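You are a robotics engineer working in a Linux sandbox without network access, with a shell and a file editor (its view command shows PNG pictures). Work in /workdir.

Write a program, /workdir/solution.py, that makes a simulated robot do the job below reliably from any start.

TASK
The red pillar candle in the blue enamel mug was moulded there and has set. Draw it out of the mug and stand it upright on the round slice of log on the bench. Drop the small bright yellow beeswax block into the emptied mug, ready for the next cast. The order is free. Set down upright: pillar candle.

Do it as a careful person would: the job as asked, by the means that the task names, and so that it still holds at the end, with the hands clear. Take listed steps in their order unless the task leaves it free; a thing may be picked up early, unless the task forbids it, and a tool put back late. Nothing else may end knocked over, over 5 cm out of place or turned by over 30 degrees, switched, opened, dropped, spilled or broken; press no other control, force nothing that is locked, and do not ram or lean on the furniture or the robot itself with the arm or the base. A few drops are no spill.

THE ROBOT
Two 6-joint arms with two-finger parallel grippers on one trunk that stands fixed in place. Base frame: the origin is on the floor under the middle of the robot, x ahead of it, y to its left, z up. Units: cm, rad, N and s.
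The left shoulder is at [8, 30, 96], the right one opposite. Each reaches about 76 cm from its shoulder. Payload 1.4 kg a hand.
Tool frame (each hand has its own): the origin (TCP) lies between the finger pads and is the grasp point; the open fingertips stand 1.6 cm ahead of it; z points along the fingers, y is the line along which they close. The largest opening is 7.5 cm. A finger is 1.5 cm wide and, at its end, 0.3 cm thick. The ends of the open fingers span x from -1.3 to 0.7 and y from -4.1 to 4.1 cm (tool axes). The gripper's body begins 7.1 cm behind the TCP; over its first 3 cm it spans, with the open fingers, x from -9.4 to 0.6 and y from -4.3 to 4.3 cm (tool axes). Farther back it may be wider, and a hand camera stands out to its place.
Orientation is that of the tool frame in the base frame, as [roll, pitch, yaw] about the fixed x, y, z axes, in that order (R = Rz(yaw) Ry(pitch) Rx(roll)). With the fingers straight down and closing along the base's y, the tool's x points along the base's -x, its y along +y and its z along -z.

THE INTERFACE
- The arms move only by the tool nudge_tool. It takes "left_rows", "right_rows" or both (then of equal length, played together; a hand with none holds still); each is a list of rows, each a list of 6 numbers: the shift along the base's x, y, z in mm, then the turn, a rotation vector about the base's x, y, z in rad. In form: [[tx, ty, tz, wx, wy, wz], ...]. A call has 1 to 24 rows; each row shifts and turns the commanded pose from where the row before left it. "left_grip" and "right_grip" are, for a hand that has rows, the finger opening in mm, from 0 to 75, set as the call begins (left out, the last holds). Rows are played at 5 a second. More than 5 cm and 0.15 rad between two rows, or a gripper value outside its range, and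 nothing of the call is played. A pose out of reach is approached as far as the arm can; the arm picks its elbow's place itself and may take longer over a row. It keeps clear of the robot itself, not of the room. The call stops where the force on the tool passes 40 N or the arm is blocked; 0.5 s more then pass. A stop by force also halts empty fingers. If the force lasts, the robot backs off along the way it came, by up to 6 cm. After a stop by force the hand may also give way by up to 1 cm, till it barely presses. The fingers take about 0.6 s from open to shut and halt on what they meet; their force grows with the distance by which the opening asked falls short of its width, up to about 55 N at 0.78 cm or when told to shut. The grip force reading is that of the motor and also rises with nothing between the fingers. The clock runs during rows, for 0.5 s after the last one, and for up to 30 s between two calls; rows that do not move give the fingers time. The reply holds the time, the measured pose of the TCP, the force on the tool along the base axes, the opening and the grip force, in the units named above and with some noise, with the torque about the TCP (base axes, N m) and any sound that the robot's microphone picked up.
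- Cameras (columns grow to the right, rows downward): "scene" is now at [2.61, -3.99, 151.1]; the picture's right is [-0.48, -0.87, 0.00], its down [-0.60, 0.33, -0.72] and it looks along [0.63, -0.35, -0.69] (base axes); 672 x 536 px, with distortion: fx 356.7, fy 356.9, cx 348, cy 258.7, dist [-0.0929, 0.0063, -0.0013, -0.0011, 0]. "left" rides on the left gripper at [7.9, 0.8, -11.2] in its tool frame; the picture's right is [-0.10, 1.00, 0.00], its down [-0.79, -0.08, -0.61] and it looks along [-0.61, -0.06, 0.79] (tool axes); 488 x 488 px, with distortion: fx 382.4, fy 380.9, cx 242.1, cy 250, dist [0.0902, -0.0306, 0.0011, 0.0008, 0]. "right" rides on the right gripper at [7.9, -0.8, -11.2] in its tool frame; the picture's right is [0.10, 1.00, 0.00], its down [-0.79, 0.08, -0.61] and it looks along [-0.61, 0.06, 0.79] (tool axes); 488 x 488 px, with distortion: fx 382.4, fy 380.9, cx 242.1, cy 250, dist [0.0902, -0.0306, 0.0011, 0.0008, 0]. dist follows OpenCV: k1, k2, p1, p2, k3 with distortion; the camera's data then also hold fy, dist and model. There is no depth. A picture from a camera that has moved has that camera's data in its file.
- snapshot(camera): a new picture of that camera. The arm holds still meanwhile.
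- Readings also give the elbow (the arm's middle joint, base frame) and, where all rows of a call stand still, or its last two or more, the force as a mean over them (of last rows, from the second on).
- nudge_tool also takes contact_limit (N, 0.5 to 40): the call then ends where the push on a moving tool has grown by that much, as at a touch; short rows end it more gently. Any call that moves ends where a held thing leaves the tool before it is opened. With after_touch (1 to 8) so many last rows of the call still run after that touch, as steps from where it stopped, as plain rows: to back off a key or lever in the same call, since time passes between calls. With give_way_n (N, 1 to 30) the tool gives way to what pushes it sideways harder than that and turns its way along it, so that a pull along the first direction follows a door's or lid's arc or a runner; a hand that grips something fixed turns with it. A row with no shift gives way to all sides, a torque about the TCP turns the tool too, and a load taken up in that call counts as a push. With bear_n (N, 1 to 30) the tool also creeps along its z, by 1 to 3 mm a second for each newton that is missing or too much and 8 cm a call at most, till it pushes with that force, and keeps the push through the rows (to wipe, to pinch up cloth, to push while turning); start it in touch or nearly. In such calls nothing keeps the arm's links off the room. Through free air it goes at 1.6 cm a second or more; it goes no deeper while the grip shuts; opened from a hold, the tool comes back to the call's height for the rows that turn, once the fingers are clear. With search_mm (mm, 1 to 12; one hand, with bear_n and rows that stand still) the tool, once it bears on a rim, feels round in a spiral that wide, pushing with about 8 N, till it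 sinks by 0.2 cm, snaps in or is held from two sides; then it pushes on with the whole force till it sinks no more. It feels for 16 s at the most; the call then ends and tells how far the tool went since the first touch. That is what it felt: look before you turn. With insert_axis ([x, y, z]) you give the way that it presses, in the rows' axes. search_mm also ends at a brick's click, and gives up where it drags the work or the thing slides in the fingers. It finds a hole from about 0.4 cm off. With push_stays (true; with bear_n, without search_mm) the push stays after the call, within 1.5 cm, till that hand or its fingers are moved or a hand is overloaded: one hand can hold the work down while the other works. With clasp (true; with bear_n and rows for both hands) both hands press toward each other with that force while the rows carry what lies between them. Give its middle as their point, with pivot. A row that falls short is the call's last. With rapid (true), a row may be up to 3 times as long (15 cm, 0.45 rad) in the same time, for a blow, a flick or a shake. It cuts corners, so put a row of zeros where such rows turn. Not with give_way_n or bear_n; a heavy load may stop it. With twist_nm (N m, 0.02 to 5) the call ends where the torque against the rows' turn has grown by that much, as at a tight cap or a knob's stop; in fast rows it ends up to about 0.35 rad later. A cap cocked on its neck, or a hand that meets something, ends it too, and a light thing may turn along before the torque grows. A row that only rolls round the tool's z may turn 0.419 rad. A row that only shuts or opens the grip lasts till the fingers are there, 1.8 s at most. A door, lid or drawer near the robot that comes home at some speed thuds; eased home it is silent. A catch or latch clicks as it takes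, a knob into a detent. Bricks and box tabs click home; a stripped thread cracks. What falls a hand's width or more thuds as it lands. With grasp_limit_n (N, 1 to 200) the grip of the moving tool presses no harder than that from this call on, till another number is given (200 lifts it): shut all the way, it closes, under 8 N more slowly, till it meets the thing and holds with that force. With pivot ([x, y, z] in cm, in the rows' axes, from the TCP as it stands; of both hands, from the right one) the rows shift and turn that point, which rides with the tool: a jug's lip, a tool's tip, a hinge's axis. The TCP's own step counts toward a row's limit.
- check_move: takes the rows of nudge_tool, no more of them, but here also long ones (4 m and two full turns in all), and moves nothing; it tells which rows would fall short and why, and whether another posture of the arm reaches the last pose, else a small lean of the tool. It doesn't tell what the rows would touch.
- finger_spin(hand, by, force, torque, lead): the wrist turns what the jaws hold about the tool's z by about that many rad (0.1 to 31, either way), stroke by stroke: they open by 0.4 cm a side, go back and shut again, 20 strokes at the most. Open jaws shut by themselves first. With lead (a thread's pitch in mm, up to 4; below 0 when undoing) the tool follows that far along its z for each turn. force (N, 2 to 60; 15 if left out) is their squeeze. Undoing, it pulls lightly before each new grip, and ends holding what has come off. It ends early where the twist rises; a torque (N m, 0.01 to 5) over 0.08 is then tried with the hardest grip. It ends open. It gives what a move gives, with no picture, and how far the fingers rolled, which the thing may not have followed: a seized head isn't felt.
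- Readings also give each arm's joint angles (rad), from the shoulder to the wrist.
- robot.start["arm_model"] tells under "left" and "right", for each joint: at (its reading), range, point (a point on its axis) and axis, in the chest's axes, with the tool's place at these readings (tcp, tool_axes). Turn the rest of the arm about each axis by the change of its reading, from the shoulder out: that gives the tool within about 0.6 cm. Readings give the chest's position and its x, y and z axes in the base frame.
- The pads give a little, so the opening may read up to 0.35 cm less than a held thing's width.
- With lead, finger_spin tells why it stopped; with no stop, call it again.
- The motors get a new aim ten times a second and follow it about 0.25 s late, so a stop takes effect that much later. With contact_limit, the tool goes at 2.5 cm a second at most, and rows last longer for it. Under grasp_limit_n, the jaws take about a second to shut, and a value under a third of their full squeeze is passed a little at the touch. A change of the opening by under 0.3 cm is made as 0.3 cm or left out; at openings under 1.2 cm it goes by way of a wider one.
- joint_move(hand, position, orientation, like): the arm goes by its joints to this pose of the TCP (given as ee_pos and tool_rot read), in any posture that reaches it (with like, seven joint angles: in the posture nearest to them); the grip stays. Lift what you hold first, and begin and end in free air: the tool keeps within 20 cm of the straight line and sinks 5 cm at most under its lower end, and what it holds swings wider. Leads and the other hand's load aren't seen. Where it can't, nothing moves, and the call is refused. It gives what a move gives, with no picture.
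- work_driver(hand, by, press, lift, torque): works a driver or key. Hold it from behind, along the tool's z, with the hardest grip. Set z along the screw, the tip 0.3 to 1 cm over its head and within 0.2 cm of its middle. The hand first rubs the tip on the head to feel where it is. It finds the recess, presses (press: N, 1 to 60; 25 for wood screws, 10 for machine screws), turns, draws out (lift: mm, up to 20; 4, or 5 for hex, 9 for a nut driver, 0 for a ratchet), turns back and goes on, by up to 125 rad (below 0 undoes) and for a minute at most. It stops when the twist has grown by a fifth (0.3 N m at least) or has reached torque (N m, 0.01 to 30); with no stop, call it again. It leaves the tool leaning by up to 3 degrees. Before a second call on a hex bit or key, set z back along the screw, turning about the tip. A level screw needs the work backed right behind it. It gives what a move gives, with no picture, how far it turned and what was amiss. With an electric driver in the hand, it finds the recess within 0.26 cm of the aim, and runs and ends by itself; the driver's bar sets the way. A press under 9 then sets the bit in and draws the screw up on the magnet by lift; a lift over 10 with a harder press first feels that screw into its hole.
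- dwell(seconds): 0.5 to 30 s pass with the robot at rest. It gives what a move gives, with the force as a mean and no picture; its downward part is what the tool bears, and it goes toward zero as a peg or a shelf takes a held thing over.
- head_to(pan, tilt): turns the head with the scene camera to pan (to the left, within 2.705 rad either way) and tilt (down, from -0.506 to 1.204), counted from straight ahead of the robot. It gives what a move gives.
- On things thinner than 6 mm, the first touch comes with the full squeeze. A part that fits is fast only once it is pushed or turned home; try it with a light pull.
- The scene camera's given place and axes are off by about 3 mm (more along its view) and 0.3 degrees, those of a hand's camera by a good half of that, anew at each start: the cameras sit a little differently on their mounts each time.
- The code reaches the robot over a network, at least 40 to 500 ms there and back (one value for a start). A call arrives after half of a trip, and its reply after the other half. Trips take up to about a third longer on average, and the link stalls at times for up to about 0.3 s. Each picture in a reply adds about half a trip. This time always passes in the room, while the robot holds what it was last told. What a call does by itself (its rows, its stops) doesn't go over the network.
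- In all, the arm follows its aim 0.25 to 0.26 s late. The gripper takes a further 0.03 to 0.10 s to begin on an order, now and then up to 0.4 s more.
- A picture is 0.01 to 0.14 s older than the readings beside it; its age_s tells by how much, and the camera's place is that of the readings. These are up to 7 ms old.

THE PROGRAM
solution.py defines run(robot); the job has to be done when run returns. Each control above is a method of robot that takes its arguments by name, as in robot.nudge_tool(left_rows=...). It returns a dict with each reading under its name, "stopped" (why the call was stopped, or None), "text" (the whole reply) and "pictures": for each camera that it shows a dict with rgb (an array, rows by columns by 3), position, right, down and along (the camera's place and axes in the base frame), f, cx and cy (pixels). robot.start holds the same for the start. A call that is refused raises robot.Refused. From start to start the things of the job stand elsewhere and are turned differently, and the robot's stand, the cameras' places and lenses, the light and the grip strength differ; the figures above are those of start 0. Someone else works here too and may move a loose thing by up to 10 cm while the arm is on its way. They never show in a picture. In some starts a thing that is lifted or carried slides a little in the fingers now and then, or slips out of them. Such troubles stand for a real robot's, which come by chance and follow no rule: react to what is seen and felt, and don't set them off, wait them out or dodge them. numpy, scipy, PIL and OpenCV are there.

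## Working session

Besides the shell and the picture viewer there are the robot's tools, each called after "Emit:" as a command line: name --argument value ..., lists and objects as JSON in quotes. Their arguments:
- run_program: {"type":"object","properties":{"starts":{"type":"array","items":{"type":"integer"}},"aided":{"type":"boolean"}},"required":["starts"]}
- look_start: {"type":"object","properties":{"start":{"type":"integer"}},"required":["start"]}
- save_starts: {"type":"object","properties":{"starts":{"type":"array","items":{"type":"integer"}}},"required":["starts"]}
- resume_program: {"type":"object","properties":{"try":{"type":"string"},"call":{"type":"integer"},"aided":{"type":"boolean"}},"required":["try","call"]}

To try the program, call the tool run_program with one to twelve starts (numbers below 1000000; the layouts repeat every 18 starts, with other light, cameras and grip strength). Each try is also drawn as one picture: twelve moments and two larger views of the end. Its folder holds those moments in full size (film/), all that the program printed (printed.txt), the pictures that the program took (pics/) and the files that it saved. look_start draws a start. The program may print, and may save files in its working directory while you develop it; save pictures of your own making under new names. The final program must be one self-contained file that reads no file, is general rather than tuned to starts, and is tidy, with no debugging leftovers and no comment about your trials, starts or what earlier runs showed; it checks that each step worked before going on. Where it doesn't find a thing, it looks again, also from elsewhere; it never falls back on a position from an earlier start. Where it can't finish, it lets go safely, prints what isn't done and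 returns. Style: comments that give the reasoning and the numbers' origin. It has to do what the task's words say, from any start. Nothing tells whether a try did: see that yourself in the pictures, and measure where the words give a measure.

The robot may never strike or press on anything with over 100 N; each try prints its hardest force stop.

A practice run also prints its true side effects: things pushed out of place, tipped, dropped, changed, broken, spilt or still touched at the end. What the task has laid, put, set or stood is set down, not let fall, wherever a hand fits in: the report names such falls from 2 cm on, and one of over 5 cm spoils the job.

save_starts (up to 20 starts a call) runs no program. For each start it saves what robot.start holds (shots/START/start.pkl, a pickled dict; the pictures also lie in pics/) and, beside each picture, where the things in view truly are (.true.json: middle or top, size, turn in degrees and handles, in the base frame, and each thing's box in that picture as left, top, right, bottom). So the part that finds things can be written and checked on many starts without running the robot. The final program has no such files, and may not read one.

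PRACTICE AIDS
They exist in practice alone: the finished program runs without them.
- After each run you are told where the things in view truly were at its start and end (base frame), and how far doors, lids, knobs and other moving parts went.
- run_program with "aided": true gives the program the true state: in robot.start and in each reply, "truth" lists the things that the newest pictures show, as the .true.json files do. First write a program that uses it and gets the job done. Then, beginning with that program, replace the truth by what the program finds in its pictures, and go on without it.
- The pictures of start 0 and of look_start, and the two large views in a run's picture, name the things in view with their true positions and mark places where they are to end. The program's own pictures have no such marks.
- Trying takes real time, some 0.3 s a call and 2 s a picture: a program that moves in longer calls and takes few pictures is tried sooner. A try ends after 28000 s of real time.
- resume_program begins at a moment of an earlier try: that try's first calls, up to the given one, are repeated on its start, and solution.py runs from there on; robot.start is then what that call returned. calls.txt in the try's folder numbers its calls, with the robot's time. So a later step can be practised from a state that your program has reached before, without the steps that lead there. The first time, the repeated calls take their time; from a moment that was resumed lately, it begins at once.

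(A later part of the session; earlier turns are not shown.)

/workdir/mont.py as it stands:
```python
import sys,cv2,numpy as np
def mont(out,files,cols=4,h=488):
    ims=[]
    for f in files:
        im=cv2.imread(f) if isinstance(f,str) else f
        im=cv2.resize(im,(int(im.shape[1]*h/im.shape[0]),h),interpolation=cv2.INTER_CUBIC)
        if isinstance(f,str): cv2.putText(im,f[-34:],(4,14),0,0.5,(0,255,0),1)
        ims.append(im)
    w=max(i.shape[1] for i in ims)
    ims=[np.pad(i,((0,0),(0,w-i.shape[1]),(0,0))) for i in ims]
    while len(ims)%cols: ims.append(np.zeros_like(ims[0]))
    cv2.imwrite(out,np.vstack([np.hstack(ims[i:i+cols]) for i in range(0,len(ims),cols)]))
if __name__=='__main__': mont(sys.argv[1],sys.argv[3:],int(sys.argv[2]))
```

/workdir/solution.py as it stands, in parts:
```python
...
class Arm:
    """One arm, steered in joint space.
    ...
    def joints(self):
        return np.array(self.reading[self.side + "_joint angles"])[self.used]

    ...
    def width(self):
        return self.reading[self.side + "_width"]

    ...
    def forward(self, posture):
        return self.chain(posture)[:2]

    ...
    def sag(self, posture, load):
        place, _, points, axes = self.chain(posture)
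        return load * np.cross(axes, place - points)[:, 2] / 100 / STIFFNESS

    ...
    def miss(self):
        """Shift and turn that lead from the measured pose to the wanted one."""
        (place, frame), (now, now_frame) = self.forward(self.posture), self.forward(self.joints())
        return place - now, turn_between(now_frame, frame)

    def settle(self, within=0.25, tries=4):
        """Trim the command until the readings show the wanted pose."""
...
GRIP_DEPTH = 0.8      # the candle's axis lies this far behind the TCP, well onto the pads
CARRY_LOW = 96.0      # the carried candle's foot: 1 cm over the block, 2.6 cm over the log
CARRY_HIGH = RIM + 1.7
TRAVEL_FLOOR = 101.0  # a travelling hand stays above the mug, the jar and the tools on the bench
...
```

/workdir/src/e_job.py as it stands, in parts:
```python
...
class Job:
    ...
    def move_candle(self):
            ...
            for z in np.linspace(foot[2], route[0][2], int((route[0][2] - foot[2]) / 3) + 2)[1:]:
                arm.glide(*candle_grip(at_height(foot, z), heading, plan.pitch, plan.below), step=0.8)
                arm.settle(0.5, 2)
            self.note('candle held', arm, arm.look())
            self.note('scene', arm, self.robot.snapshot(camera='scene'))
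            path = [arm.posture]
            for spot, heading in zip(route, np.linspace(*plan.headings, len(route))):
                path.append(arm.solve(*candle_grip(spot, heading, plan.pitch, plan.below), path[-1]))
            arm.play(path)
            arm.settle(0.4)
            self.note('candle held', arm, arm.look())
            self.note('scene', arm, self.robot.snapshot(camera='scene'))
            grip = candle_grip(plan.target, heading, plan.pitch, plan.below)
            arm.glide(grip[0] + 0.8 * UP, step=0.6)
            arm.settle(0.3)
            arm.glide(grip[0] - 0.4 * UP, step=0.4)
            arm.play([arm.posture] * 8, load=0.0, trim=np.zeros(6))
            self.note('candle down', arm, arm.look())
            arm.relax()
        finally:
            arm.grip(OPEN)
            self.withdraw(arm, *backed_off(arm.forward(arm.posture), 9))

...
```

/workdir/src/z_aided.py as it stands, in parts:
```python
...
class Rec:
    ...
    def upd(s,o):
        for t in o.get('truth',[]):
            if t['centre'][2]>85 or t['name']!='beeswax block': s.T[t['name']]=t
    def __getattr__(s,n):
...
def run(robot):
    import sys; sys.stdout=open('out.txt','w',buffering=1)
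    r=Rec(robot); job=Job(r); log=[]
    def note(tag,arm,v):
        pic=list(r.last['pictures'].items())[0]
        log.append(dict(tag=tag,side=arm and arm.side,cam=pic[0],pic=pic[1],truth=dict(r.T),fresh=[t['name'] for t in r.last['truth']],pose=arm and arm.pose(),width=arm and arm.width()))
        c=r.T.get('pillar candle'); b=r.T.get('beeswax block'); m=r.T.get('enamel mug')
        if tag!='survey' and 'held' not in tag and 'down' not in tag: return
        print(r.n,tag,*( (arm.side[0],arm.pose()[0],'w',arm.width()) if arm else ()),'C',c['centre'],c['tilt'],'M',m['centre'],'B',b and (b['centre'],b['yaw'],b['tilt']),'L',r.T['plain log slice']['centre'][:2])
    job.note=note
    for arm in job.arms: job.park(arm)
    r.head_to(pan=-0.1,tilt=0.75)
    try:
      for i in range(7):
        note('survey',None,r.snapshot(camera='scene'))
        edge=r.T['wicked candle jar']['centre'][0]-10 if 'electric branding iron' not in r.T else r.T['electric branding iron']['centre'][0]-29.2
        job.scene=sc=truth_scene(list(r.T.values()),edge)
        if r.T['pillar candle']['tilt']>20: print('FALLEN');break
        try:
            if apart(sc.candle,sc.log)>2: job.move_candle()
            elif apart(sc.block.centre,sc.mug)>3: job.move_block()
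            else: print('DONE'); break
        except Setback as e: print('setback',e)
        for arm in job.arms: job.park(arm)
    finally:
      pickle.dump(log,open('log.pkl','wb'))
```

View /workdir/runs/008_start4/film.png

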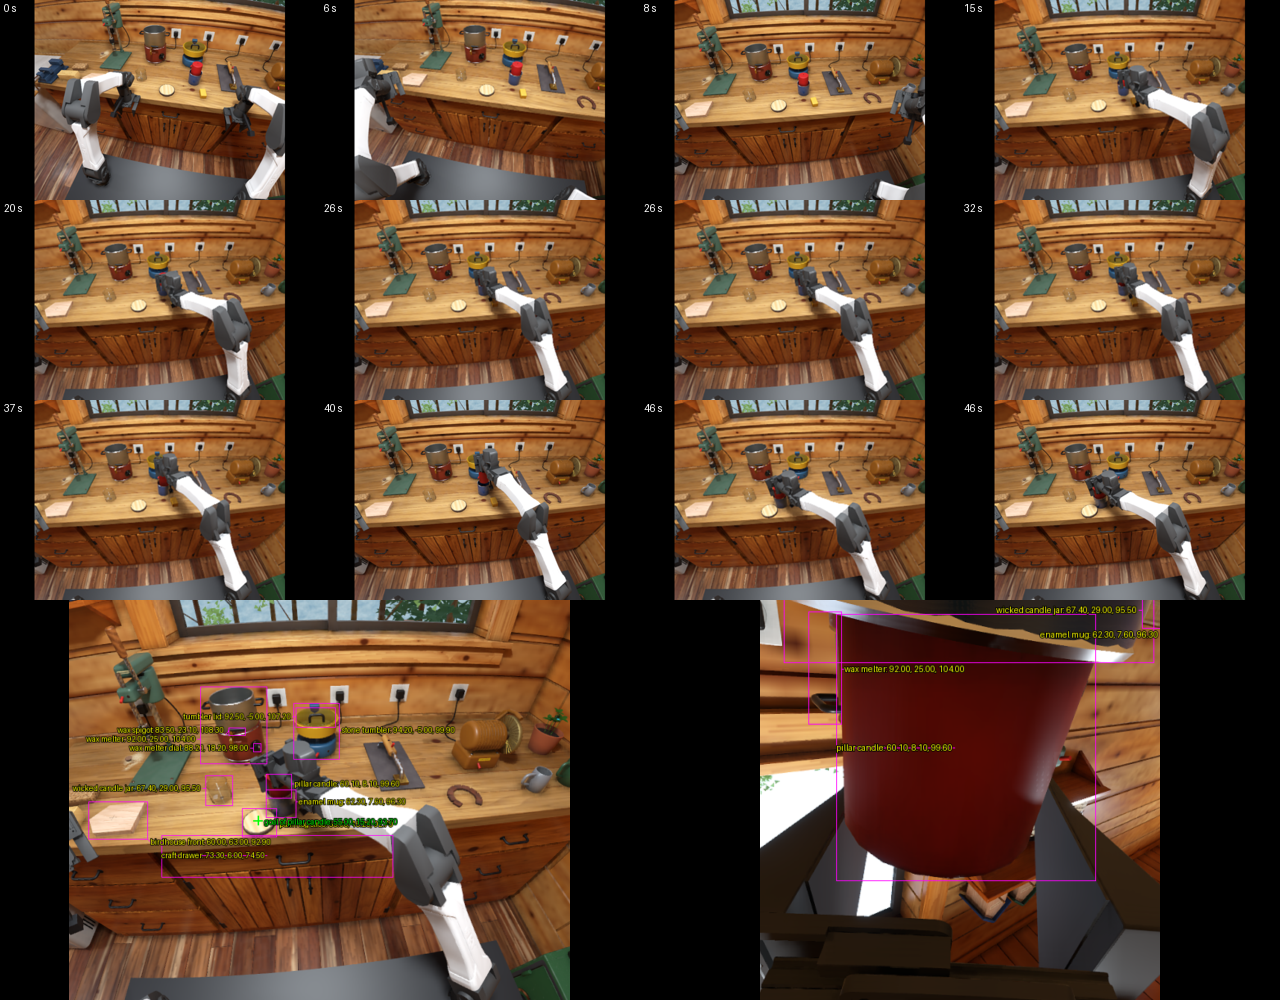

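```bash
cd /workdir; ls runs/008_start4 runs/008_start4/film runs/008_start4/pics; cut -c1-260 runs/008_start4/calls.txt | tail -14; cut -c1-260 runs/008_start1/calls.txt | tail -8; python3 - <<'E'
from mont import mont
import glob,cv2
ims=[]
for s in (4,1):
    fs=sorted(glob.glob(f'runs/008_start{s}/film/*'))
    print(fs)
    for f in fs[8:12]:
        im=cv2.imread(f); print(im.shape)
        h,w=im.shape[:2]
        ims.append(im[int(h*.2):int(h*.65),int(w*.3):int(w*.7)])
mont('pics/z.png',ims,4,330)
E
```

```text
runs/008_start4:
calls.txt
film
film.png
log.pkl
out.txt
pics
printed.txt
solution.py

runs/008_start4/film:
00_0s.png
01_6s.png
02_8s.png
03_15s.png
04_20s.png
05_26s.png
06_26s.png
07_32s.png
08_37s.png
09_40s.png
10_46s.png
11_46s.png

runs/008_start4/pics:
000_left.json
000_left.png
000_right.json
000_right.png
000_scene.json
000_scene.png
005_scene.json
005_scene.png
010_right.json
010_right.png
014_right.json
014_right.png
016_right.json
016_right.png
020_right.json
020_right.png
029_right.json
029_right.png
030_scene.json
030_scene.png
13 24.1 s snapshot
14 26.1 s nudge_tool
15 28.0 s nudge_tool
16 28.4 s snapshot
17 30.5 s nudge_tool
18 32.4 s nudge_tool
19 34.2 s nudge_tool
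20 36.1 s nudge_tool
21 37.4 s nudge_tool
22 39.3 s nudge_tool
23 39.6 s snapshot
24 40.2 s snapshot
25 44.4 s nudge_tool
26 46.3 s nudge_tool
33 49.5 s nudge_tool
34 49.7 s snapshot
35 50.1 s snapshot
36 54.4 s nudge_tool
37 55.6 s nudge_tool
38 55.8 s snapshot
39 56.2 s snapshot
40 58.1 s nudge_tool
['runs/008_start4/film/00_0s.png', 'runs/008_start4/film/01_6s.png', 'runs/008_start4/film/02_8s.png', 'runs/008_start4/film/03_15s.png', 'runs/008_start4/film/04_20s.png', 'runs/008_start4/film/05_26s.png', 'runs/008_start4/film/06_26s.png', 'runs/008_start4/film/07_32s.png', 'runs/008_start4/film/08_37s.png', 'runs/008_start4/film/09_40s.png', 'runs/008_start4/film/10_46s.png', 'runs/008_start4/film/11_46s.png']
(400, 640, 3)
(400, 640, 3)
(400, 640, 3)
(400, 640, 3)
['runs/008_start1/film/00_0s.png', 'runs/008_start1/film/01_6s.png', 'runs/008_start1/film/02_8s.png', 'runs/008_start1/film/03_21s.png', 'runs/008_start1/film/04_26s.png', 'runs/008_start1/film/05_31s.png', 'runs/008_start1/film/06_36s.png', 'runs/008_start1/film/07_41s.png', 'runs/008_start1/film/08_47s.png', 'runs/008_start1/film/09_56s.png', 'runs/008_start1/film/10_56s.png', 'runs/008_start1/film/11_58s.png']
(400, 640, 3)
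(400, 640, 3)
(400, 640, 3)
(400, 640, 3)
```

View /workdir/pics/z.png

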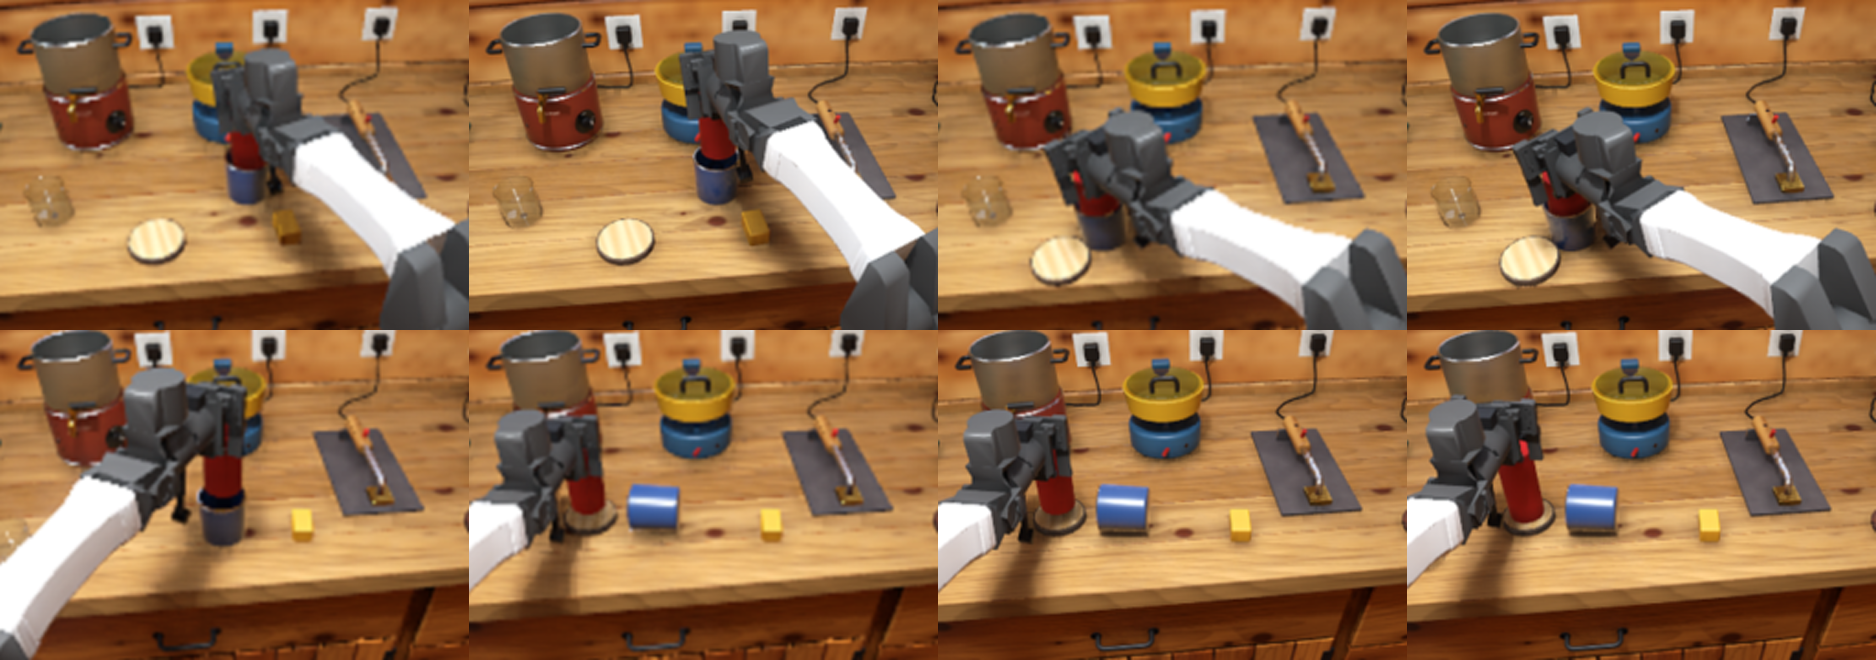

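```bash
cd /workdir; python3 - <<'E'
s=open('src/z_aided.py').read()
s=s.replace("            if t['centre'][2]>85 or t['name']!='beeswax block': s.T[t['name']]=t","            if 'centre' in t and (t['centre'][2]>85 or t['name']!='beeswax block'): s.T[t['name']]=t")
open('src/z_aided.py','w').write(s)
e=open('src/e_job.py').read()
e=e.replace("            arm.play(path)\n            arm.settle(0.4)","            for k in range(0,len(path),2): arm.play(path[k:k+2])\n            arm.settle(0.4)\n            raise SystemExit")
open('/tmp/e_job.py','w').write(e)
s=s.replace("    job.note=note\n","""    job.note=note
    op=Arm.play
    def play(a,path,**k):
        op(a,path,**k)
        if a.load>1:
            sh,sw=a.miss(); c=r.T['pillar candle']
            print(r.n,len(path),'want',a.forward(a.posture)[0],'miss',sh,np.degrees(sw),'trim',a.trim*100,'dq',(a.posture-a.joints())*100,'C',c['centre'],c['tilt'],'M',r.T['enamel mug']['centre'],'q',a.joints())
    Arm.play=play
""").replace("    finally:\n      pickle","    except SystemExit: pass\n    finally:\n      pickle")
open('/tmp/z.py','w').write(s)
E
cat src/{a_head,b_arm,c_stub,d_plan}.py /tmp/e_job.py /tmp/z.py > solution.py
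```

```text
(no output)
```

Emit:
run_program --starts '[1,4]' --aided true

```text
start 1: the program ran to its end; ended at 65 s after 46 calls; force stops 0; side effects: none; picture: runs/009_start1/film.png
truly, at the start (base frame, cm): pillar candle middle [68.0, -2.0, 99.6], turned -90.0 degrees; plain log slice middle [74.0, 16.6, 92.7], turned 1.0 degrees; beeswax block middle [67.0, -16.4, 93.5], turned -6.0 degrees; wicked candle jar middle [65.0, 34.0, 95.5], turned -90.0 degrees; old horseshoe middle [64.7, -53.0, 92.5], turned -90.0 degrees; enamel mug middle [69.9, -2.0, 96.3], turned 0.0 degrees; birdhouse front middle [65.0, 63.0, 92.9], turned 2.0 degrees
truly, at the end (base frame, cm): pillar candle middle [74.1, 16.5, 100.4], turned -89.0 degrees; plain log slice middle [74.0, 16.6, 92.7], turned 1.0 degrees; beeswax block middle [67.0, -16.4, 93.5], turned -6.0 degrees; wicked candle jar middle [65.0, 34.0, 95.5], turned -90.0 degrees; enamel mug middle [70.0, -2.5, 96.3], turned -4.0 degrees; wax melter dial middle [93.2, 18.2, 98.0], turned to 0.0 degrees (shut 0.0, open 90.0); old horseshoe middle [64.7, -53.0, 92.5], turned -90.0 degrees; wax melter middle [97.0, 25.0, 104.0], turned -90.0 degrees; tumbler lid middle [97.5, -5.0, 107.2], turned to -0.0 degrees (shut 0.0, open 100.0); stone tumbler middle [99.2, -5.0, 99.9], turned -90.0 degrees
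truly, parts that move: wax spigot turns from 0 (shut) to 80 (open) degrees: 0 at the start, 0 to 0 on the way, 0 at the end; tumbler lid turns from 0 (shut) to 100 (open) degrees: -0 at the start, -0 to -0 on the way, -0 at the end; wax melter dial turns from 0 (shut) to 90 (open) degrees: 0 at the start, 0 to 0 on the way, 0 at the end; craft drawer slides from 0 (shut) to 420 (open) mm: 0 at the start, 0 to 0 on the way, 0 at the end; branding iron switch turns from 0 (shut) to 50 (open) degrees: -0 at the start, -0 to -0 on the way, -0 at the end

start 4: the program ran to its end; ended at 113 s after 72 calls; force stops 0; side effects: candle tipped; candle on the floor; log slice was pushed out of place; camp mug was pushed out of place; candle was dropped, not set down; picture: runs/009_start4/film.png
truly, at the start (base frame, cm): pillar candle middle [70.4, -7.0, 99.6], turned -90.0 degrees; plain log slice middle [58.8, 9.8, 92.7], turned -162.0 degrees; beeswax block middle [59.0, -12.6, 93.5], turned -173.0 degrees; wicked candle jar middle [67.4, 29.0, 95.5], turned -90.0 degrees; beeswax block middle [68.6, 32.0, 73.0], turned -98.0 degrees; beeswax block middle [68.5, 23.1, 73.0], turned -100.0 degrees; beeswax block middle [68.5, -22.1, 73.0], turned -94.0 degrees; beeswax block middle [68.5, 41.1, 73.0], turned -100.0 degrees; birdhouse front middle [60.0, 63.0, 92.9], turned 2.0 degrees; enamel mug middle [72.3, -7.0, 96.3], turned 0.0 degrees; electric branding iron middle [79.2, -33.0, 95.6], turned 0.0 degrees; craft drawer middle [73.3, 6.0, 74.5], slid to 0.0 (shut 0.0, open 42.0)
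truly, at the end (base frame, cm): pillar candle middle [36.9, 12.7, 3.2], turned -81.0 degrees; plain log slice middle [54.4, 15.6, 92.7], turned -151.0 degrees; beeswax block middle [59.0, -12.6, 93.5], turned -173.0 degrees; enamel mug middle [60.8, 7.3, 96.3], turned -12.0 degrees; old horseshoe middle [59.7, -53.0, 92.5], turned -90.0 degrees; wicked candle jar middle [67.4, 29.0, 95.5], turned -90.0 degrees; wax spigot middle [83.5, 23.1, 108.3], turned to 0.0 degrees (shut 0.0, open 80.0)
truly, parts that move: craft drawer slides from 0 (shut) to 420 (open) mm: 0 at the start, 0 to 0 on the way, 0 at the end; tumbler lid turns from 0 (shut) to 100 (open) degrees: -0 at the start, -0 to -0 on the way, -0 at the end; wax spigot turns from 0 (shut) to 80 (open) degrees: 0 at the start, 0 to 0 on the way, 0 at the end; wax melter dial turns from 0 (shut) to 90 (open) degrees: 0 at the start, 0 to 0 on the way, 0 at the end
```

```bash
cd /workdir; for s in 1 4; do echo == $s; cat runs/009_start$s/out.txt | tr -s ' ' | cut -c1-270; done
```

```text
== 1
4 survey C [68.0, -2.0, 99.6] 0 M [69.9, -2.0, 96.3] B ([67.0, -16.4, 93.5], -6.0, 0) L [74.0, 16.6]
20 candle held l [ 68.87 -2.23 103.47] w 6.24 C [68.5, -2.4, 99.7] 3 M [70.3, -2.1, 96.3] B ([67.0, -16.4, 93.5], -6.0, 0) L [74.0, 16.6]
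21 5 want [ 68.71 -2.37 103.3 ] miss [-0.17 -0.15 -0.39] [ 0.38 0.48 -0.2 ] trim [ 0.91 1.85 0.93 1.89 -2.6 0.83] dq [ 0.31 0.04 0.5 0.51 -0.01 -0.2 ] C [68.5, -2.5, 99.8] 3 M [70.3, -2.2, 96.3] q [ 0.47 0.86 1.06 -0.26 1.57 0. ]
22 5 want [ 68.71 -2.37 105.7 ] miss [0.18 0.16 1.84] [-0.93 -2.13 0.37] trim [ 0.91 1.85 0.93 1.89 -2.6 0.83] dq [-0.19 -1.39 -1.06 -1.59 0.49 -0.2 ] C [67.9, -2.7, 100.0] 4 M [70.0, -2.4, 96.3] q [ 0.48 0.87 0.99 -0.15 1.57 0. ]
23 2 want [ 68.71 -2.37 105.7 ] miss [0.27 0.39 1.46] [-0.66 -1.82 0.82] trim [ 0.75 0.67 0.03 0.54 -2.18 0.66] dq [-0.39 -1.19 -0.56 -1.59 1.09 -0.3 ] C [67.9, -2.9, 100.1] 4 M [69.8, -2.4, 96.3] q [ 0.48 0.87 0.99 -0.15 1.56 0. ]
24 2 want [ 68.71 -2.37 105.7 ] miss [0.05 0.3 0.77] [-0.25 -0.87 0.6 ] trim [ 0.42 -0.35 -0.45 -0.82 -1.26 0.4 ] dq [-0.19 -1.19 0.54 -0.89 0.89 -0.2 ] C [68.1, -3.0, 100.8] 3 M [69.8, -2.5, 96.3] q [ 0.48 0.87 0.98 -0.15 1.56 0. ]
25 5 want [ 68.71 -2.37 108.1 ] miss [-0.07 0.4 0.83] [ 0.17 -0.19 0.71] trim [ 0.42 -0.35 -0.45 -0.82 -1.26 0.4 ] dq [-0.19 -1.31 -0.79 1.95 1.09 -0.3 ] C [68.2, -3.1, 103.1] 3 M [69.9, -2.5, 96.3] q [ 0.48 0.87 0.89 -0.09 1.56 0. ]
26 2 want [ 68.71 -2.37 108.1 ] miss [-0.01 0.33 0.35] [ 0.14 -0.1 0.6 ] trim [ 0.26 -1.46 -1.12 0.84 -0.33 0.14] dq [-0.19 -0.91 0.31 0.55 0.89 -0.2 ] C [68.2, -3.1, 103.6] 3 M [69.9, -2.5, 96.3] q [ 0.48 0.87 0.88 -0.07 1.56 0. ]
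27 5 want [ 68.71 -2.37 110.5 ] miss [ 0.14 0.29 -0.45] [0.36 0.3 0.72] trim [ 0.26 -1.46 -1.12 0.84 -0.33 0.14] dq [-0.19 -0.14 1.37 -0.48 1.09 -0.2 ] C [68.1, -3.1, 107.0] 3 M [69.9, -2.5, 96.3] q [0.48 0.88 0.74 0.05 1.56 0. ]
28 2 want [ 68.71 -2.37 110.5 ] miss [ 0.08 0.08 -0.63] [ 0.37 0.49 -0.02] trim [ 0.1 -1.58 0.04 0.43 0.6 -0.03] dq [-0.19 0.26 1.07 -0.28 -0.21 -0.2 ] C [68.1, -2.9, 107.0] 3 M [69.9, -2.5, 96.3] q [0.48 0.88 0.74 0.05 1.57 0. ]
29 2 want [ 68.71 -2.37 110.5 ] miss [ 0.03 -0.01 -0.33] [ 0.19 0.13 -0.02] trim [-0.06 -1.35 0.94 0.2 0.42 -0.2 ] dq [ 0.01 0.06 0.87 -0.58 -0.01 -0.2 ] C [68.1, -2.9, 106.8] 3 M [69.9, -2.5, 96.3] q [0.48 0.88 0.74 0.05 1.57 0. ]
30 5 want [ 68.71 -2.37 112.9 ] miss [ 0.33 -0.25 -1.51] [ 0.69 1.09 -0.08] trim [-0.06 -1.35 0.94 0.2 0.42 -0.2 ] dq [ 0.11 2.54 -0.69 0.39 -0.01 -0.2 ] C [67.7, -2.7, 110.5] 3 M [69.9, -2.5, 96.3] q [0.47 0.91 0.55 0.19 1.57 0. ]
31 2 want [ 68.71 -2.37 112.9 ] miss [ 0.06 -0.04 -0.25] [ 0.01 0.02 -0.01] trim [ 0.04 0.81 0.36 0.53 0.41 -0.38] dq [ 0.01 -0.06 1.11 -1.01 -0.01 -0. ] C [67.9, -2.8, 109.1] 3 M [69.9, -2.5, 96.3] q [0.48 0.94 0.53 0.2 1.57 0. ]
32 candle held l [ 68.65 -2.32 113.15] w 6.24 C [67.9, -2.8, 109.1] 3 M [69.9, -2.5, 96.3] B ([67.0, -16.4, 93.5], -6.0, 0) L [74.0, 16.6]
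34 2 want [ 68.71 -2.37 112.9 ] miss [ 0.06 -0.04 -0.25] [ 0.01 0.02 -0.01] trim [ 0.04 0.81 0.36 0.53 0.41 -0.38] dq [ 0.01 -0.06 1.11 -1.01 -0.01 -0. ] C [67.9, -2.8, 109.1] 3 M [69.9, -2.5, 96.3] q [0.48 0.94 0.53 0.2 1.57 0. ]
35 2 want [ 69.58 0.32 112.9 ] miss [-0.19 0.56 1.19] [-0.34 -0.7 0.29] trim [ 0.04 0.81 0.36 0.53 0.41 -0.38] dq [-0.64 -2.43 0.92 0.17 -0.14 0. ] C [69.0, -0.9, 107.6] 3 M [70.0, -2.5, 96.3] q [0.44 0.92 0.62 0.15 1.57 0. ]
36 2 want [ 70.45 3.01 112.9 ] miss [-0.44 0.47 1.26] [-0.28 -0.66 0.25] trim [ 0.04 0.81 0.36 0.53 0.41 -0.38] dq [-0.35 -3.69 2.8 -0.36 0.08 0.01] C [70.1, 1.9, 107.7] 3 M [70.0, -2.5, 96.3] q [0.4 0.9 0.65 0.14 1.57 0. ]
37 2 want [ 71.32 5.69 112.9 ] miss [-0.46 0.52 1.41] [-0.32 -0.83 0.21] trim [ 0.04 0.81 0.36 0.53 0.41 -0.38] dq [-0.49 -3.8 2.65 -0.4 -0.13 0. ] C [71.1, 4.7, 107.5] 3 M [70.0, -2.5, 96.3] q [0.36 0.89 0.68 0.13 1.57 0. ]
38 2 want [ 72.19 8.38 108.15] miss [-0.19 0.11 2.14] [-0.74 -2.26 0.05] trim [ 0.04 0.81 0.36 0.53 0.41 -0.38] dq [-0.05 -2.85 0.35 -1.65 0.03 0. ] C [71.6, 7.8, 101.9] 4 M [70.0, -2.5, 96.3] q [ 0.32 0.83 0.98 -0.09 1.57 0. ]
39 2 want [ 73.06 11.07 106.7 ] miss [-0.12 0.21 1.63] [-0.7 -1.8 0.09] trim [ 0.04 0.81 0.36 0.53 0.41 -0.38] dq [-0.32 -2.39 0.83 -1.79 -0.2 0.3 ] C [72.5, 10.5, 101.1] 4 M [70.0, -2.5, 96.3] q [ 0.28 0.83 1.02 -0.14 1.57 -0. ]
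40 2 want [ 73.92 13.76 106.7 ] miss [-0.1 0.1 1.6] [-0.69 -1.51 -0.11] trim [ 0.04 0.81 0.36 0.53 0.41 -0.38] dq [-0.26 -1.93 -0.27 -0.64 -0.52 0.5 ] C [73.4, 13.4, 101.3] 4 M [70.0, -2.5, 96.3] q [ 0.24 0.83 1.02 -0.15 1.58 -0.01]
41 2 want [ 74.78 16.45 106.7 ] miss [0.07 0.2 1.19] [-0.38 -1.12 0.29] trim [ 0.04 0.81 0.36 0.53 0.41 -0.38] dq [-0.28 -0.75 -1.5 0.2 0.19 0.3 ] C [74.1, 15.9, 101.6] 4 M [70.0, -2.5, 96.3] q [ 0.2 0.84 1.01 -0.15 1.57 -0. ]
42 2 want [ 74.78 16.45 106.7 ] miss [0.01 0.04 0.59] [-0.32 -0.73 0.06] trim [-0.2 0.18 -0.92 0.7 0.57 -0.12] dq [-0.08 -0.55 -0.1 -0.7 -0.01 0.3 ] C [74.2, 15.9, 102.1] 3 M [70.0, -2.5, 96.3] q [ 0.2 0.83 0.99 -0.14 1.57 -0. ]
43 2 want [ 74.78 16.45 106.7 ] miss [-0.03 0.01 0.39] [-0.27 -0.44 -0.06] trim [-0.26 -0.29 -1.01 0.11 0.56 0.13] dq [-0.08 -0.55 0.2 -0.5 -0.21 0.3 ] C [74.2, 16.0, 102.3] 3 M [70.0, -2.5, 96.3] q [ 0.2 0.83 0.99 -0.14 1.57 -0. ]
44 4 want [ 74.78 16.45 106.7 ] miss [-0.47 0.05 -3.4 ] [ 0.98 5.91 -0.24] trim [-0.26 -0.29 -1.01 0.11 0.56 0.13] dq [-0.08 0.65 2.5 7.3 -0.51 0.3 ] C [74.1, 16.5, 100.4] 0 M [70.0, -2.5, 96.3] q [ 0.2 0.82 0.97 -0.22 1.58 -0. ]
45 8 want [ 65.95 18.18 108.95] miss [-0.6 0.1 -5.21] [ 1.49 8.44 -0.13] trim [-0.26 -0.29 -1.01 0.11 0.56 0.13] dq [-0.08 1.5 4.45 9. -0.31 0.3 ] C [74.1, 16.5, 100.4] 0 M [70.0, -2.5, 96.3] q [ 0.2 0.41 1.51 -0.39 1.57 -0. ]
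46 2 want [ 65.95 18.18 110.68] miss [-0.52 0.02 -4.46] [ 1.4 8.04 -0.18] trim [-0.26 -0.29 -1.01 0.11 0.56 0.13] dq [ 0.02 1.27 2.43 10.54 -0.31 0.3 ] C [74.1, 16.5, 100.4] 0 M [70.0, -2.5, 96.3] q [ 0.19 0.4 1.48 -0.34 1.57 -0. ]
== 4
4 survey C [70.4, -7.0, 99.6] 0 M [72.3, -7.0, 96.3] B ([59.0, -12.6, 93.5], -173.0, 0) L [58.8, 9.8]
17 candle held r [ 71.23 -6.8 104.43] w 6.14 C [70.4, -7.0, 99.7] 2 M [72.3, -7.0, 96.3] B ([59.0, -12.6, 93.5], -173.0, 0) L [58.8, 9.8]
18 5 want [ 71.19 -6.89 104.3 ] miss [-0.08 0.01 -0.34] [-0.05 0.26 -0.16] trim [-0.39 2.1 -2.3 1.3 -0.18 -0.8 ] dq [ 0.15 -0.02 0.94 -0.43 0.41 0.14] C [70.5, -7.1, 99.7] 3 M [72.3, -7.0, 96.3] q [ 0.4 0.81 1.11 -0.25 1.82 0.03]
19 5 want [ 71.19 -6.89 106.7 ] miss [-0.15 -0.17 -0.08] [-0.14 0.47 -0.27] trim [-0.39 2.1 -2.3 1.3 -0.18 -0.8 ] dq [-0.05 -0.66 0.65 0.9 0.41 0.14] C [70.6, -7.1, 101.8] 3 M [72.3, -7.0, 96.3] q [ 0.4 0.81 1.04 -0.17 1.82 0.03]
20 5 want [ 71.19 -6.89 109.1 ] miss [-0.1 -0.15 -0.1 ] [-0.12 0.42 -0.27] trim [-0.39 2.1 -2.3 1.3 -0.18 -0.8 ] dq [-0.05 -0.42 0.42 0.8 0.41 0.14] C [70.6, -7.1, 104.3] 3 M [72.3, -7.0, 96.3] q [ 0.4 0.81 0.94 -0.07 1.82 0.03]
21 5 want [ 71.19 -6.89 111.5 ] miss [-0.1 -0.15 -0.5 ] [-0.25 0.74 -0.27] trim [-0.39 2.1 -2.3 1.3 -0.18 -0.8 ] dq [-0.05 -0.51 1.63 0.27 0.41 0.14] C [70.6, -7.1, 107.1] 3 M [72.3, -7.0, 96.3] q [0.4 0.82 0.8 0.04 1.82 0.03]
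22 2 want [ 71.19 -6.89 111.5 ] miss [-0.03 -0.12 0.04] [ 0.1 -0.11 -0.27] trim [-0.43 1.67 -0.91 1.54 0.17 -0.68] dq [-0.05 -0.51 0.93 -0.63 0.41 0.14] C [70.5, -7.2, 106.5] 3 M [72.3, -7.0, 96.3] q [0.4 0.82 0.81 0.05 1.82 0.03]
23 5 want [ 71.19 -6.89 113.9 ] miss [-0.11 0.15 -0.12] [-0.05 0.26 -0.05] trim [-0.43 1.67 -0.91 1.54 0.17 -0.68] dq [ 0.35 -0.14 0.29 0.34 0.41 0.14] C [70.4, -7.2, 109.0] 3 M [72.3, -7.0, 96.3] q [0.4 0.87 0.63 0.17 1.82 0.03]
24 candle held r [ 71.28 -7.02 114.07] w 6.14 C [70.4, -7.2, 109.0] 3 M [72.3, -7.0, 96.3] B ([59.0, -12.6, 93.5], -173.0, 0) L [58.8, 9.8]
26 2 want [ 71.19 -6.89 113.9 ] miss [-0.1 0.15 -0.19] [-0.08 0.32 -0.05] trim [-0.43 1.67 -0.91 1.54 0.17 -0.68] dq [ 0.35 -0.14 0.49 0.24 0.41 0.14] C [70.4, -7.2, 109.0] 3 M [72.3, -7.0, 96.3] q [0.4 0.87 0.63 0.18 1.82 0.03]
27 2 want [ 69.52 -4.43 113.9 ] miss [-0.83 0.74 2.12] [ 1.02 -1.77 1.24] trim [-0.43 1.67 -0.91 1.54 0.17 -0.68] dq [ 1.24 -3.41 0.67 -0.77 -0.96 0.22] C [69.5, -5.8, 106.6] 4 M [71.6, -6.7, 96.3] q [0.42 0.83 0.75 0.13 1.8 0.02]
28 2 want [ 67.85 -1.97 113.9 ] miss [-0.74 0.87 1.67] [ 1.28 -1.36 1.75] trim [-0.43 1.67 -0.91 1.54 0.17 -0.68] dq [ 1.09 -2.55 0.44 -0.87 -2.07 0.71] C [67.8, -3.6, 107.1] 4 M [69.8, -5.0, 96.3] q [0.46 0.78 0.83 0.1 1.77 0.01]
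29 2 want [ 66.18 0.48 113.9 ] miss [-0.95 0.8 1.66] [ 1.26 -1.37 1.57] trim [-0.43 1.67 -0.91 1.54 0.17 -0.68] dq [ 1.29 -3.47 2.07 -1.64 -1.53 0.62] C [66.4, -1.2, 107.2] 4 M [68.5, -2.5, 96.3] q [0.49 0.75 0.87 0.08 1.73 0.01]
30 2 want [ 64.5 2.93 108.2 ] miss [-0.85 0.76 1.42] [ 1.38 -1.18 1.59] trim [-0.43 1.67 -0.91 1.54 0.17 -0.68] dq [ 1.13 -3.08 2.17 -1.99 -1.76 0.83] C [64.7, 1.1, 101.7] 4 M [66.8, 0.2, 96.3] q [ 0.53 0.71 1.17 -0.17 1.7 0. ]
31 2 want [ 62.82 5.38 107.7 ] miss [-1.05 0.72 1.47] [ 1.06 -0.93 1.48] trim [-0.43 1.67 -0.91 1.54 0.17 -0.68] dq [ 1.4 -3.6 2.3 -1.03 -1.25 0.55] C [63.4, 3.6, 101.1] 4 M [65.4, 2.6, 96.3] q [ 0.56 0.7 1.2 -0.21 1.66 0. ]
32 2 want [ 61.13 7.83 107.7 ] miss [-1.06 0.59 1.52] [ 1.15 -0.86 1.74] trim [-0.43 1.67 -0.91 1.54 0.17 -0.68] dq [ 1.08 -3.73 2.31 -0.93 -2.03 0.57] C [61.8, 6.1, 101.0] 4 M [63.8, 5.0, 96.3] q [ 0.6 0.7 1.21 -0.21 1.63 -0. ]
33 2 want [ 59.44 10.28 107.7 ] miss [-1.04 0.49 1.41] [ 1.08 -0.52 1.83] trim [-0.43 1.67 -0.91 1.54 0.17 -0.68] dq [ 0.86 -3.51 1.95 -0.3 -2.42 0.7 ] C [60.2, 8.5, 101.0] 4 M [62.3, 7.5, 96.3] q [ 0.64 0.7 1.21 -0.22 1.59 -0.01]
 STOP 34 stopped in row 2 (right hand): the arm was blocked; the commanded pose is now the measured one
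setback stopped in row 2 (right hand): the arm was blocked; the commanded pose is now the measured one
39 survey C [58.8, 7.4, 99.6] 0 M [60.9, 7.3, 96.3] B ([59.0, -12.6, 93.5], -173.0, 0) L [54.5, 15.4]
52 candle held l [ 59.61 7.04 103.33] w 6.23 C [58.8, 7.3, 99.6] 0 M [60.9, 7.3, 96.3] B ([59.0, -12.6, 93.5], -173.0, 0) L [54.5, 15.4]
53 5 want [ 59.54 7.08 103.3 ] miss [-0.15 0.03 -0.22] [ 0.04 0.5 -0.05] trim [ 0.12 0.91 -0.19 -0.57 -0.72 -0.14] dq [-0.02 -0.1 0.34 0.58 -0.21 0.21] C [58.8, 7.3, 99.6] 0 M [60.9, 7.3, 96.3] q [ 0.41 0.44 1.47 0.09 1.57 -0. ]
54 5 want [ 59.53 7.09 105.7 ] miss [-0.16 -0.02 0.58] [-0.06 0.04 0.05] trim [ 0.12 0.91 -0.19 -0.57 -0.72 -0.14] dq [ 0.18 -0.61 -1.44 2.07 0.19 0.21] C [58.8, 7.3, 101.2] 0 M [60.8, 7.3, 96.3] q [ 0.4 0.44 1.4 0.17 1.57 -0. ]
55 2 want [ 59.53 7.09 105.7 ] miss [-0.09 -0.05 0.5 ] [-0.19 -0.28 0.05] trim [ 0.27 0.39 -1.42 1.2 -0.56 0.04] dq [ 0.18 -0.61 -0.64 0.67 0.19 0.21] C [58.7, 7.3, 101.4] 1 M [60.8, 7.3, 96.3] q [ 0.4 0.44 1.39 0.18 1.57 -0. ]
56 2 want [ 59.53 7.09 105.7 ] miss [-0.01 0.1 -0.02] [-0.23 -0.14 0.07] trim [ 0.42 -0.13 -1.97 1.77 -0.4 0.22] dq [-0.22 -0.41 0.96 -0.93 -0.21 0.21] C [58.7, 7.3, 101.8] 1 M [60.8, 7.3, 96.3] q [ 0.41 0.44 1.37 0.2 1.57 -0. ]
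57 5 want [ 59.53 7.09 108.1 ] miss [0.04 0.07 0.16] [-0.23 -0.14 0.07] trim [ 0.42 -0.13 -1.97 1.77 -0.4 0.22] dq [-0.22 -0.16 -0.12 -0.1 -0.21 0.21] C [58.6, 7.4, 104.0] 1 M [60.8, 7.3, 96.3] q [ 0.41 0.44 1.28 0.29 1.57 -0. ]
58 5 want [ 59.54 7.08 110.5 ] miss [ 0.21 -0.09 -0.83] [0.15 0.64 0.06] trim [ 0.42 -0.13 -1.97 1.77 -0.4 0.22] dq [-0.02 1.23 0.64 -0.75 -0.01 0.21] C [58.5, 7.4, 107.6] 0 M [60.8, 7.3, 96.3] q [ 0.41 0.44 1.15 0.4 1.57 -0. ]
59 2 want [ 59.54 7.08 110.5 ] miss [ 0.16 0.06 -0.65] [-0.03 0.22 0.17] trim [ 0.4 0.91 -1.42 1.13 -0.41 0.4 ] dq [-0.22 0.23 2.04 -1.95 -0.01 0.21] C [58.5, 7.3, 107.4] 0 M [60.8, 7.3, 96.3] q [ 0.41 0.45 1.14 0.41 1.57 -0. ]
60 2 want [ 59.54 7.08 110.5 ] miss [ 0.1 0.08 -0.36] [-0.03 0.22 0.17] trim [ 0.21 1.11 0.31 -0.52 -0.43 0.58] dq [-0.22 0.23 0.84 -0.75 -0.01 0.21] C [58.6, 7.3, 107.1] 0 M [60.8, 7.3, 96.3] q [ 0.41 0.45 1.15 0.4 1.57 -0. ]
61 5 want [ 59.54 7.08 112.9 ] miss [-0.03 0.16 0.11] [0.21 0.24 0.07] trim [ 0.21 1.11 0.31 -0.52 -0.43 0.58] dq [-0.22 0.26 -1.3 1.57 -0.01 -0.19] C [58.7, 7.2, 109.0] 0 M [60.8, 7.3, 96.3] q [0.41 0.48 1.03 0.49 1.57 0. ]
62 candle held l [ 59.6 6.95 112.8 ] w 6.23 C [58.7, 7.2, 109.0] 0 M [60.8, 7.3, 96.3] B ([59.0, -12.6, 93.5], -173.0, 0) L [54.5, 15.4]
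64 2 want [ 59.54 7.08 112.9 ] miss [-0.08 0.05 0.11] [ 0.2 0.24 -0.04] trim [ 0.21 1.11 0.31 -0.52 -0.43 0.58] dq [-0.02 0.26 -1.3 1.57 -0.01 -0.19] C [58.7, 7.2, 109.0] 0 M [60.8, 7.3, 96.3] q [0.41 0.48 1.03 0.49 1.57 0. ]
65 2 want [ 58.32 9.39 112.9 ] miss [-0.41 0.52 1.11] [-0.44 -1.23 0.37] trim [ 0.21 1.11 0.31 -0.52 -0.43 0.58] dq [-0.56 -3.36 2.1 -1.01 0.11 -0.03] C [57.7, 9.0, 107.9] 2 M [60.8, 7.3, 96.3] q [0.38 0.42 1.14 0.47 1.57 0. ]
66 2 want [ 57.1 11.7 112.9] miss [-0.28 0.54 1.09] [-0.33 -1.27 0.31] trim [ 0.21 1.11 0.31 -0.52 -0.43 0.58] dq [-0.77 -2.72 1.01 -0.57 -0.1 -0.3 ] C [56.4, 11.3, 107.9] 2 M [60.8, 7.3, 96.3] q [0.35 0.33 1.27 0.43 1.58 0.01]
67 2 want [ 55.88 14.01 112.9 ] miss [-0.35 0.48 0.86] [-0.09 -1.34 0.04] trim [ 0.21 1.11 0.31 -0.52 -0.43 0.58] dq [-0.68 -2.94 2.03 -1.36 -0.3 -0.79] C [55.2, 13.7, 108.2] 2 M [60.8, 7.3, 96.3] q [0.32 0.25 1.36 0.42 1.58 0.01]
68 1 want [ 55.27 15.17 112.65] miss [-0.31 0.46 0.97] [-0.22 -1.66 0.08] trim [ 0.21 1.11 0.31 -0.52 -0.43 0.58] dq [-0.72 -3.09 2.12 -1.91 -0.31 -0.69] C [54.5, 14.7, 107.9] 2 M [60.8, 7.3, 96.3] q [0.3 0.21 1.42 0.41 1.57 0.01]
69 2 want [ 55.27 15.17 112.65] miss [-0.01 -0.11 0.24] [ 0.13 -0.26 -0.33] trim [-0.4 -1.51 2.11 -2.14 -0.69 -0. ] dq [ 0.18 0.01 -0.68 0.29 -0.21 -0.49] C [54.3, 15.2, 108.6] 1 M [60.8, 7.3, 96.3] q [0.29 0.18 1.44 0.39 1.57 0.01]
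 SND ['heard: thud']
70 4 want [ 55.27 15.17 112.65] miss [-0.36 0.09 -3.13] [ 2.01 5.99 -0.26] trim [-0.4 -1.51 2.11 -2.14 -0.69 -0. ] dq [-0.02 3.51 -0.68 8.19 -0.31 -0.49] C [36.8, 12.7, 4.6] 78 M [60.8, 7.3, 96.3] q [0.29 0.15 1.44 0.31 1.57 0.01]
71 8 want [ 46.65 17.77 114.9 ] miss [-0.86 0.11 -3.85] [ 2.51 7.99 -0.33] trim [-0.4 -1.51 2.11 -2.14 -0.69 -0. ] dq [ 0.28 2.76 1. 10.86 -0.21 -0.29] C [36.9, 12.7, 3.2] 90 M [60.8, 7.3, 96.3] q [ 0.29 -0.17 1.67 0.36 1.57 0. ]
72 2 want [ 46.65 17.77 114.9 ] miss [-0.86 0.11 -3.85] [ 2.51 7.99 -0.33] trim [-0.4 -1.51 2.11 -2.14 -0.69 -0. ] dq [ 0.29 2.75 1.02 10.85 -0.21 -0.29] C [36.9, 12.7, 3.2] 90 M [60.8, 7.3, 96.3] q [ 0.29 -0.17 1.67 0.36 1.57 0. ]
```

```bash
cd /workdir; python3 - <<'E'
s=open('src/z_aided.py').read()
s=s.replace("    job.note=note\n","""    job.note=note
    op=Arm.play; plays=[]
    def play(a,path,**k):
        l0,t0=a.load,a.trim
        op(a,path,**k)
        cmd=[p+a.sag(p,l0+sh*(a.load-l0))+t0+sh*(a.trim-t0) for sh,p in zip(np.linspace(0,1,len(path)+1)[1:],path)]
        plays.append(dict(side=a.side,cmd=np.array(cmd),path=np.array(path),load=a.load,q=a.joints(),w=a.width(),sag=np.array([a.sag(p,1.0) for p in path]),C=r.T['pillar candle']['centre']))
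    Arm.play=play
""").replace("      pickle.dump(log,open('log.pkl','wb'))","      pickle.dump(log,open('log.pkl','wb')); pickle.dump(plays,open('plays.pkl','wb'))")
s=s.replace("        except Setback as e: print('setback',e)","        except Setback as e: print('setback',e); break")
open('/tmp/z.py','w').write(s)
E
cat src/{a_head,b_arm,c_stub,d_plan,e_job}.py /tmp/z.py | sed 's/^CARRY_HIGH = RIM + 1.7/CARRY_HIGH = RIM + 3.2/; s/^CARRY_LOW = 96.0/CARRY_LOW = 97.0/' > solution.py
```

```text
(no output)
```

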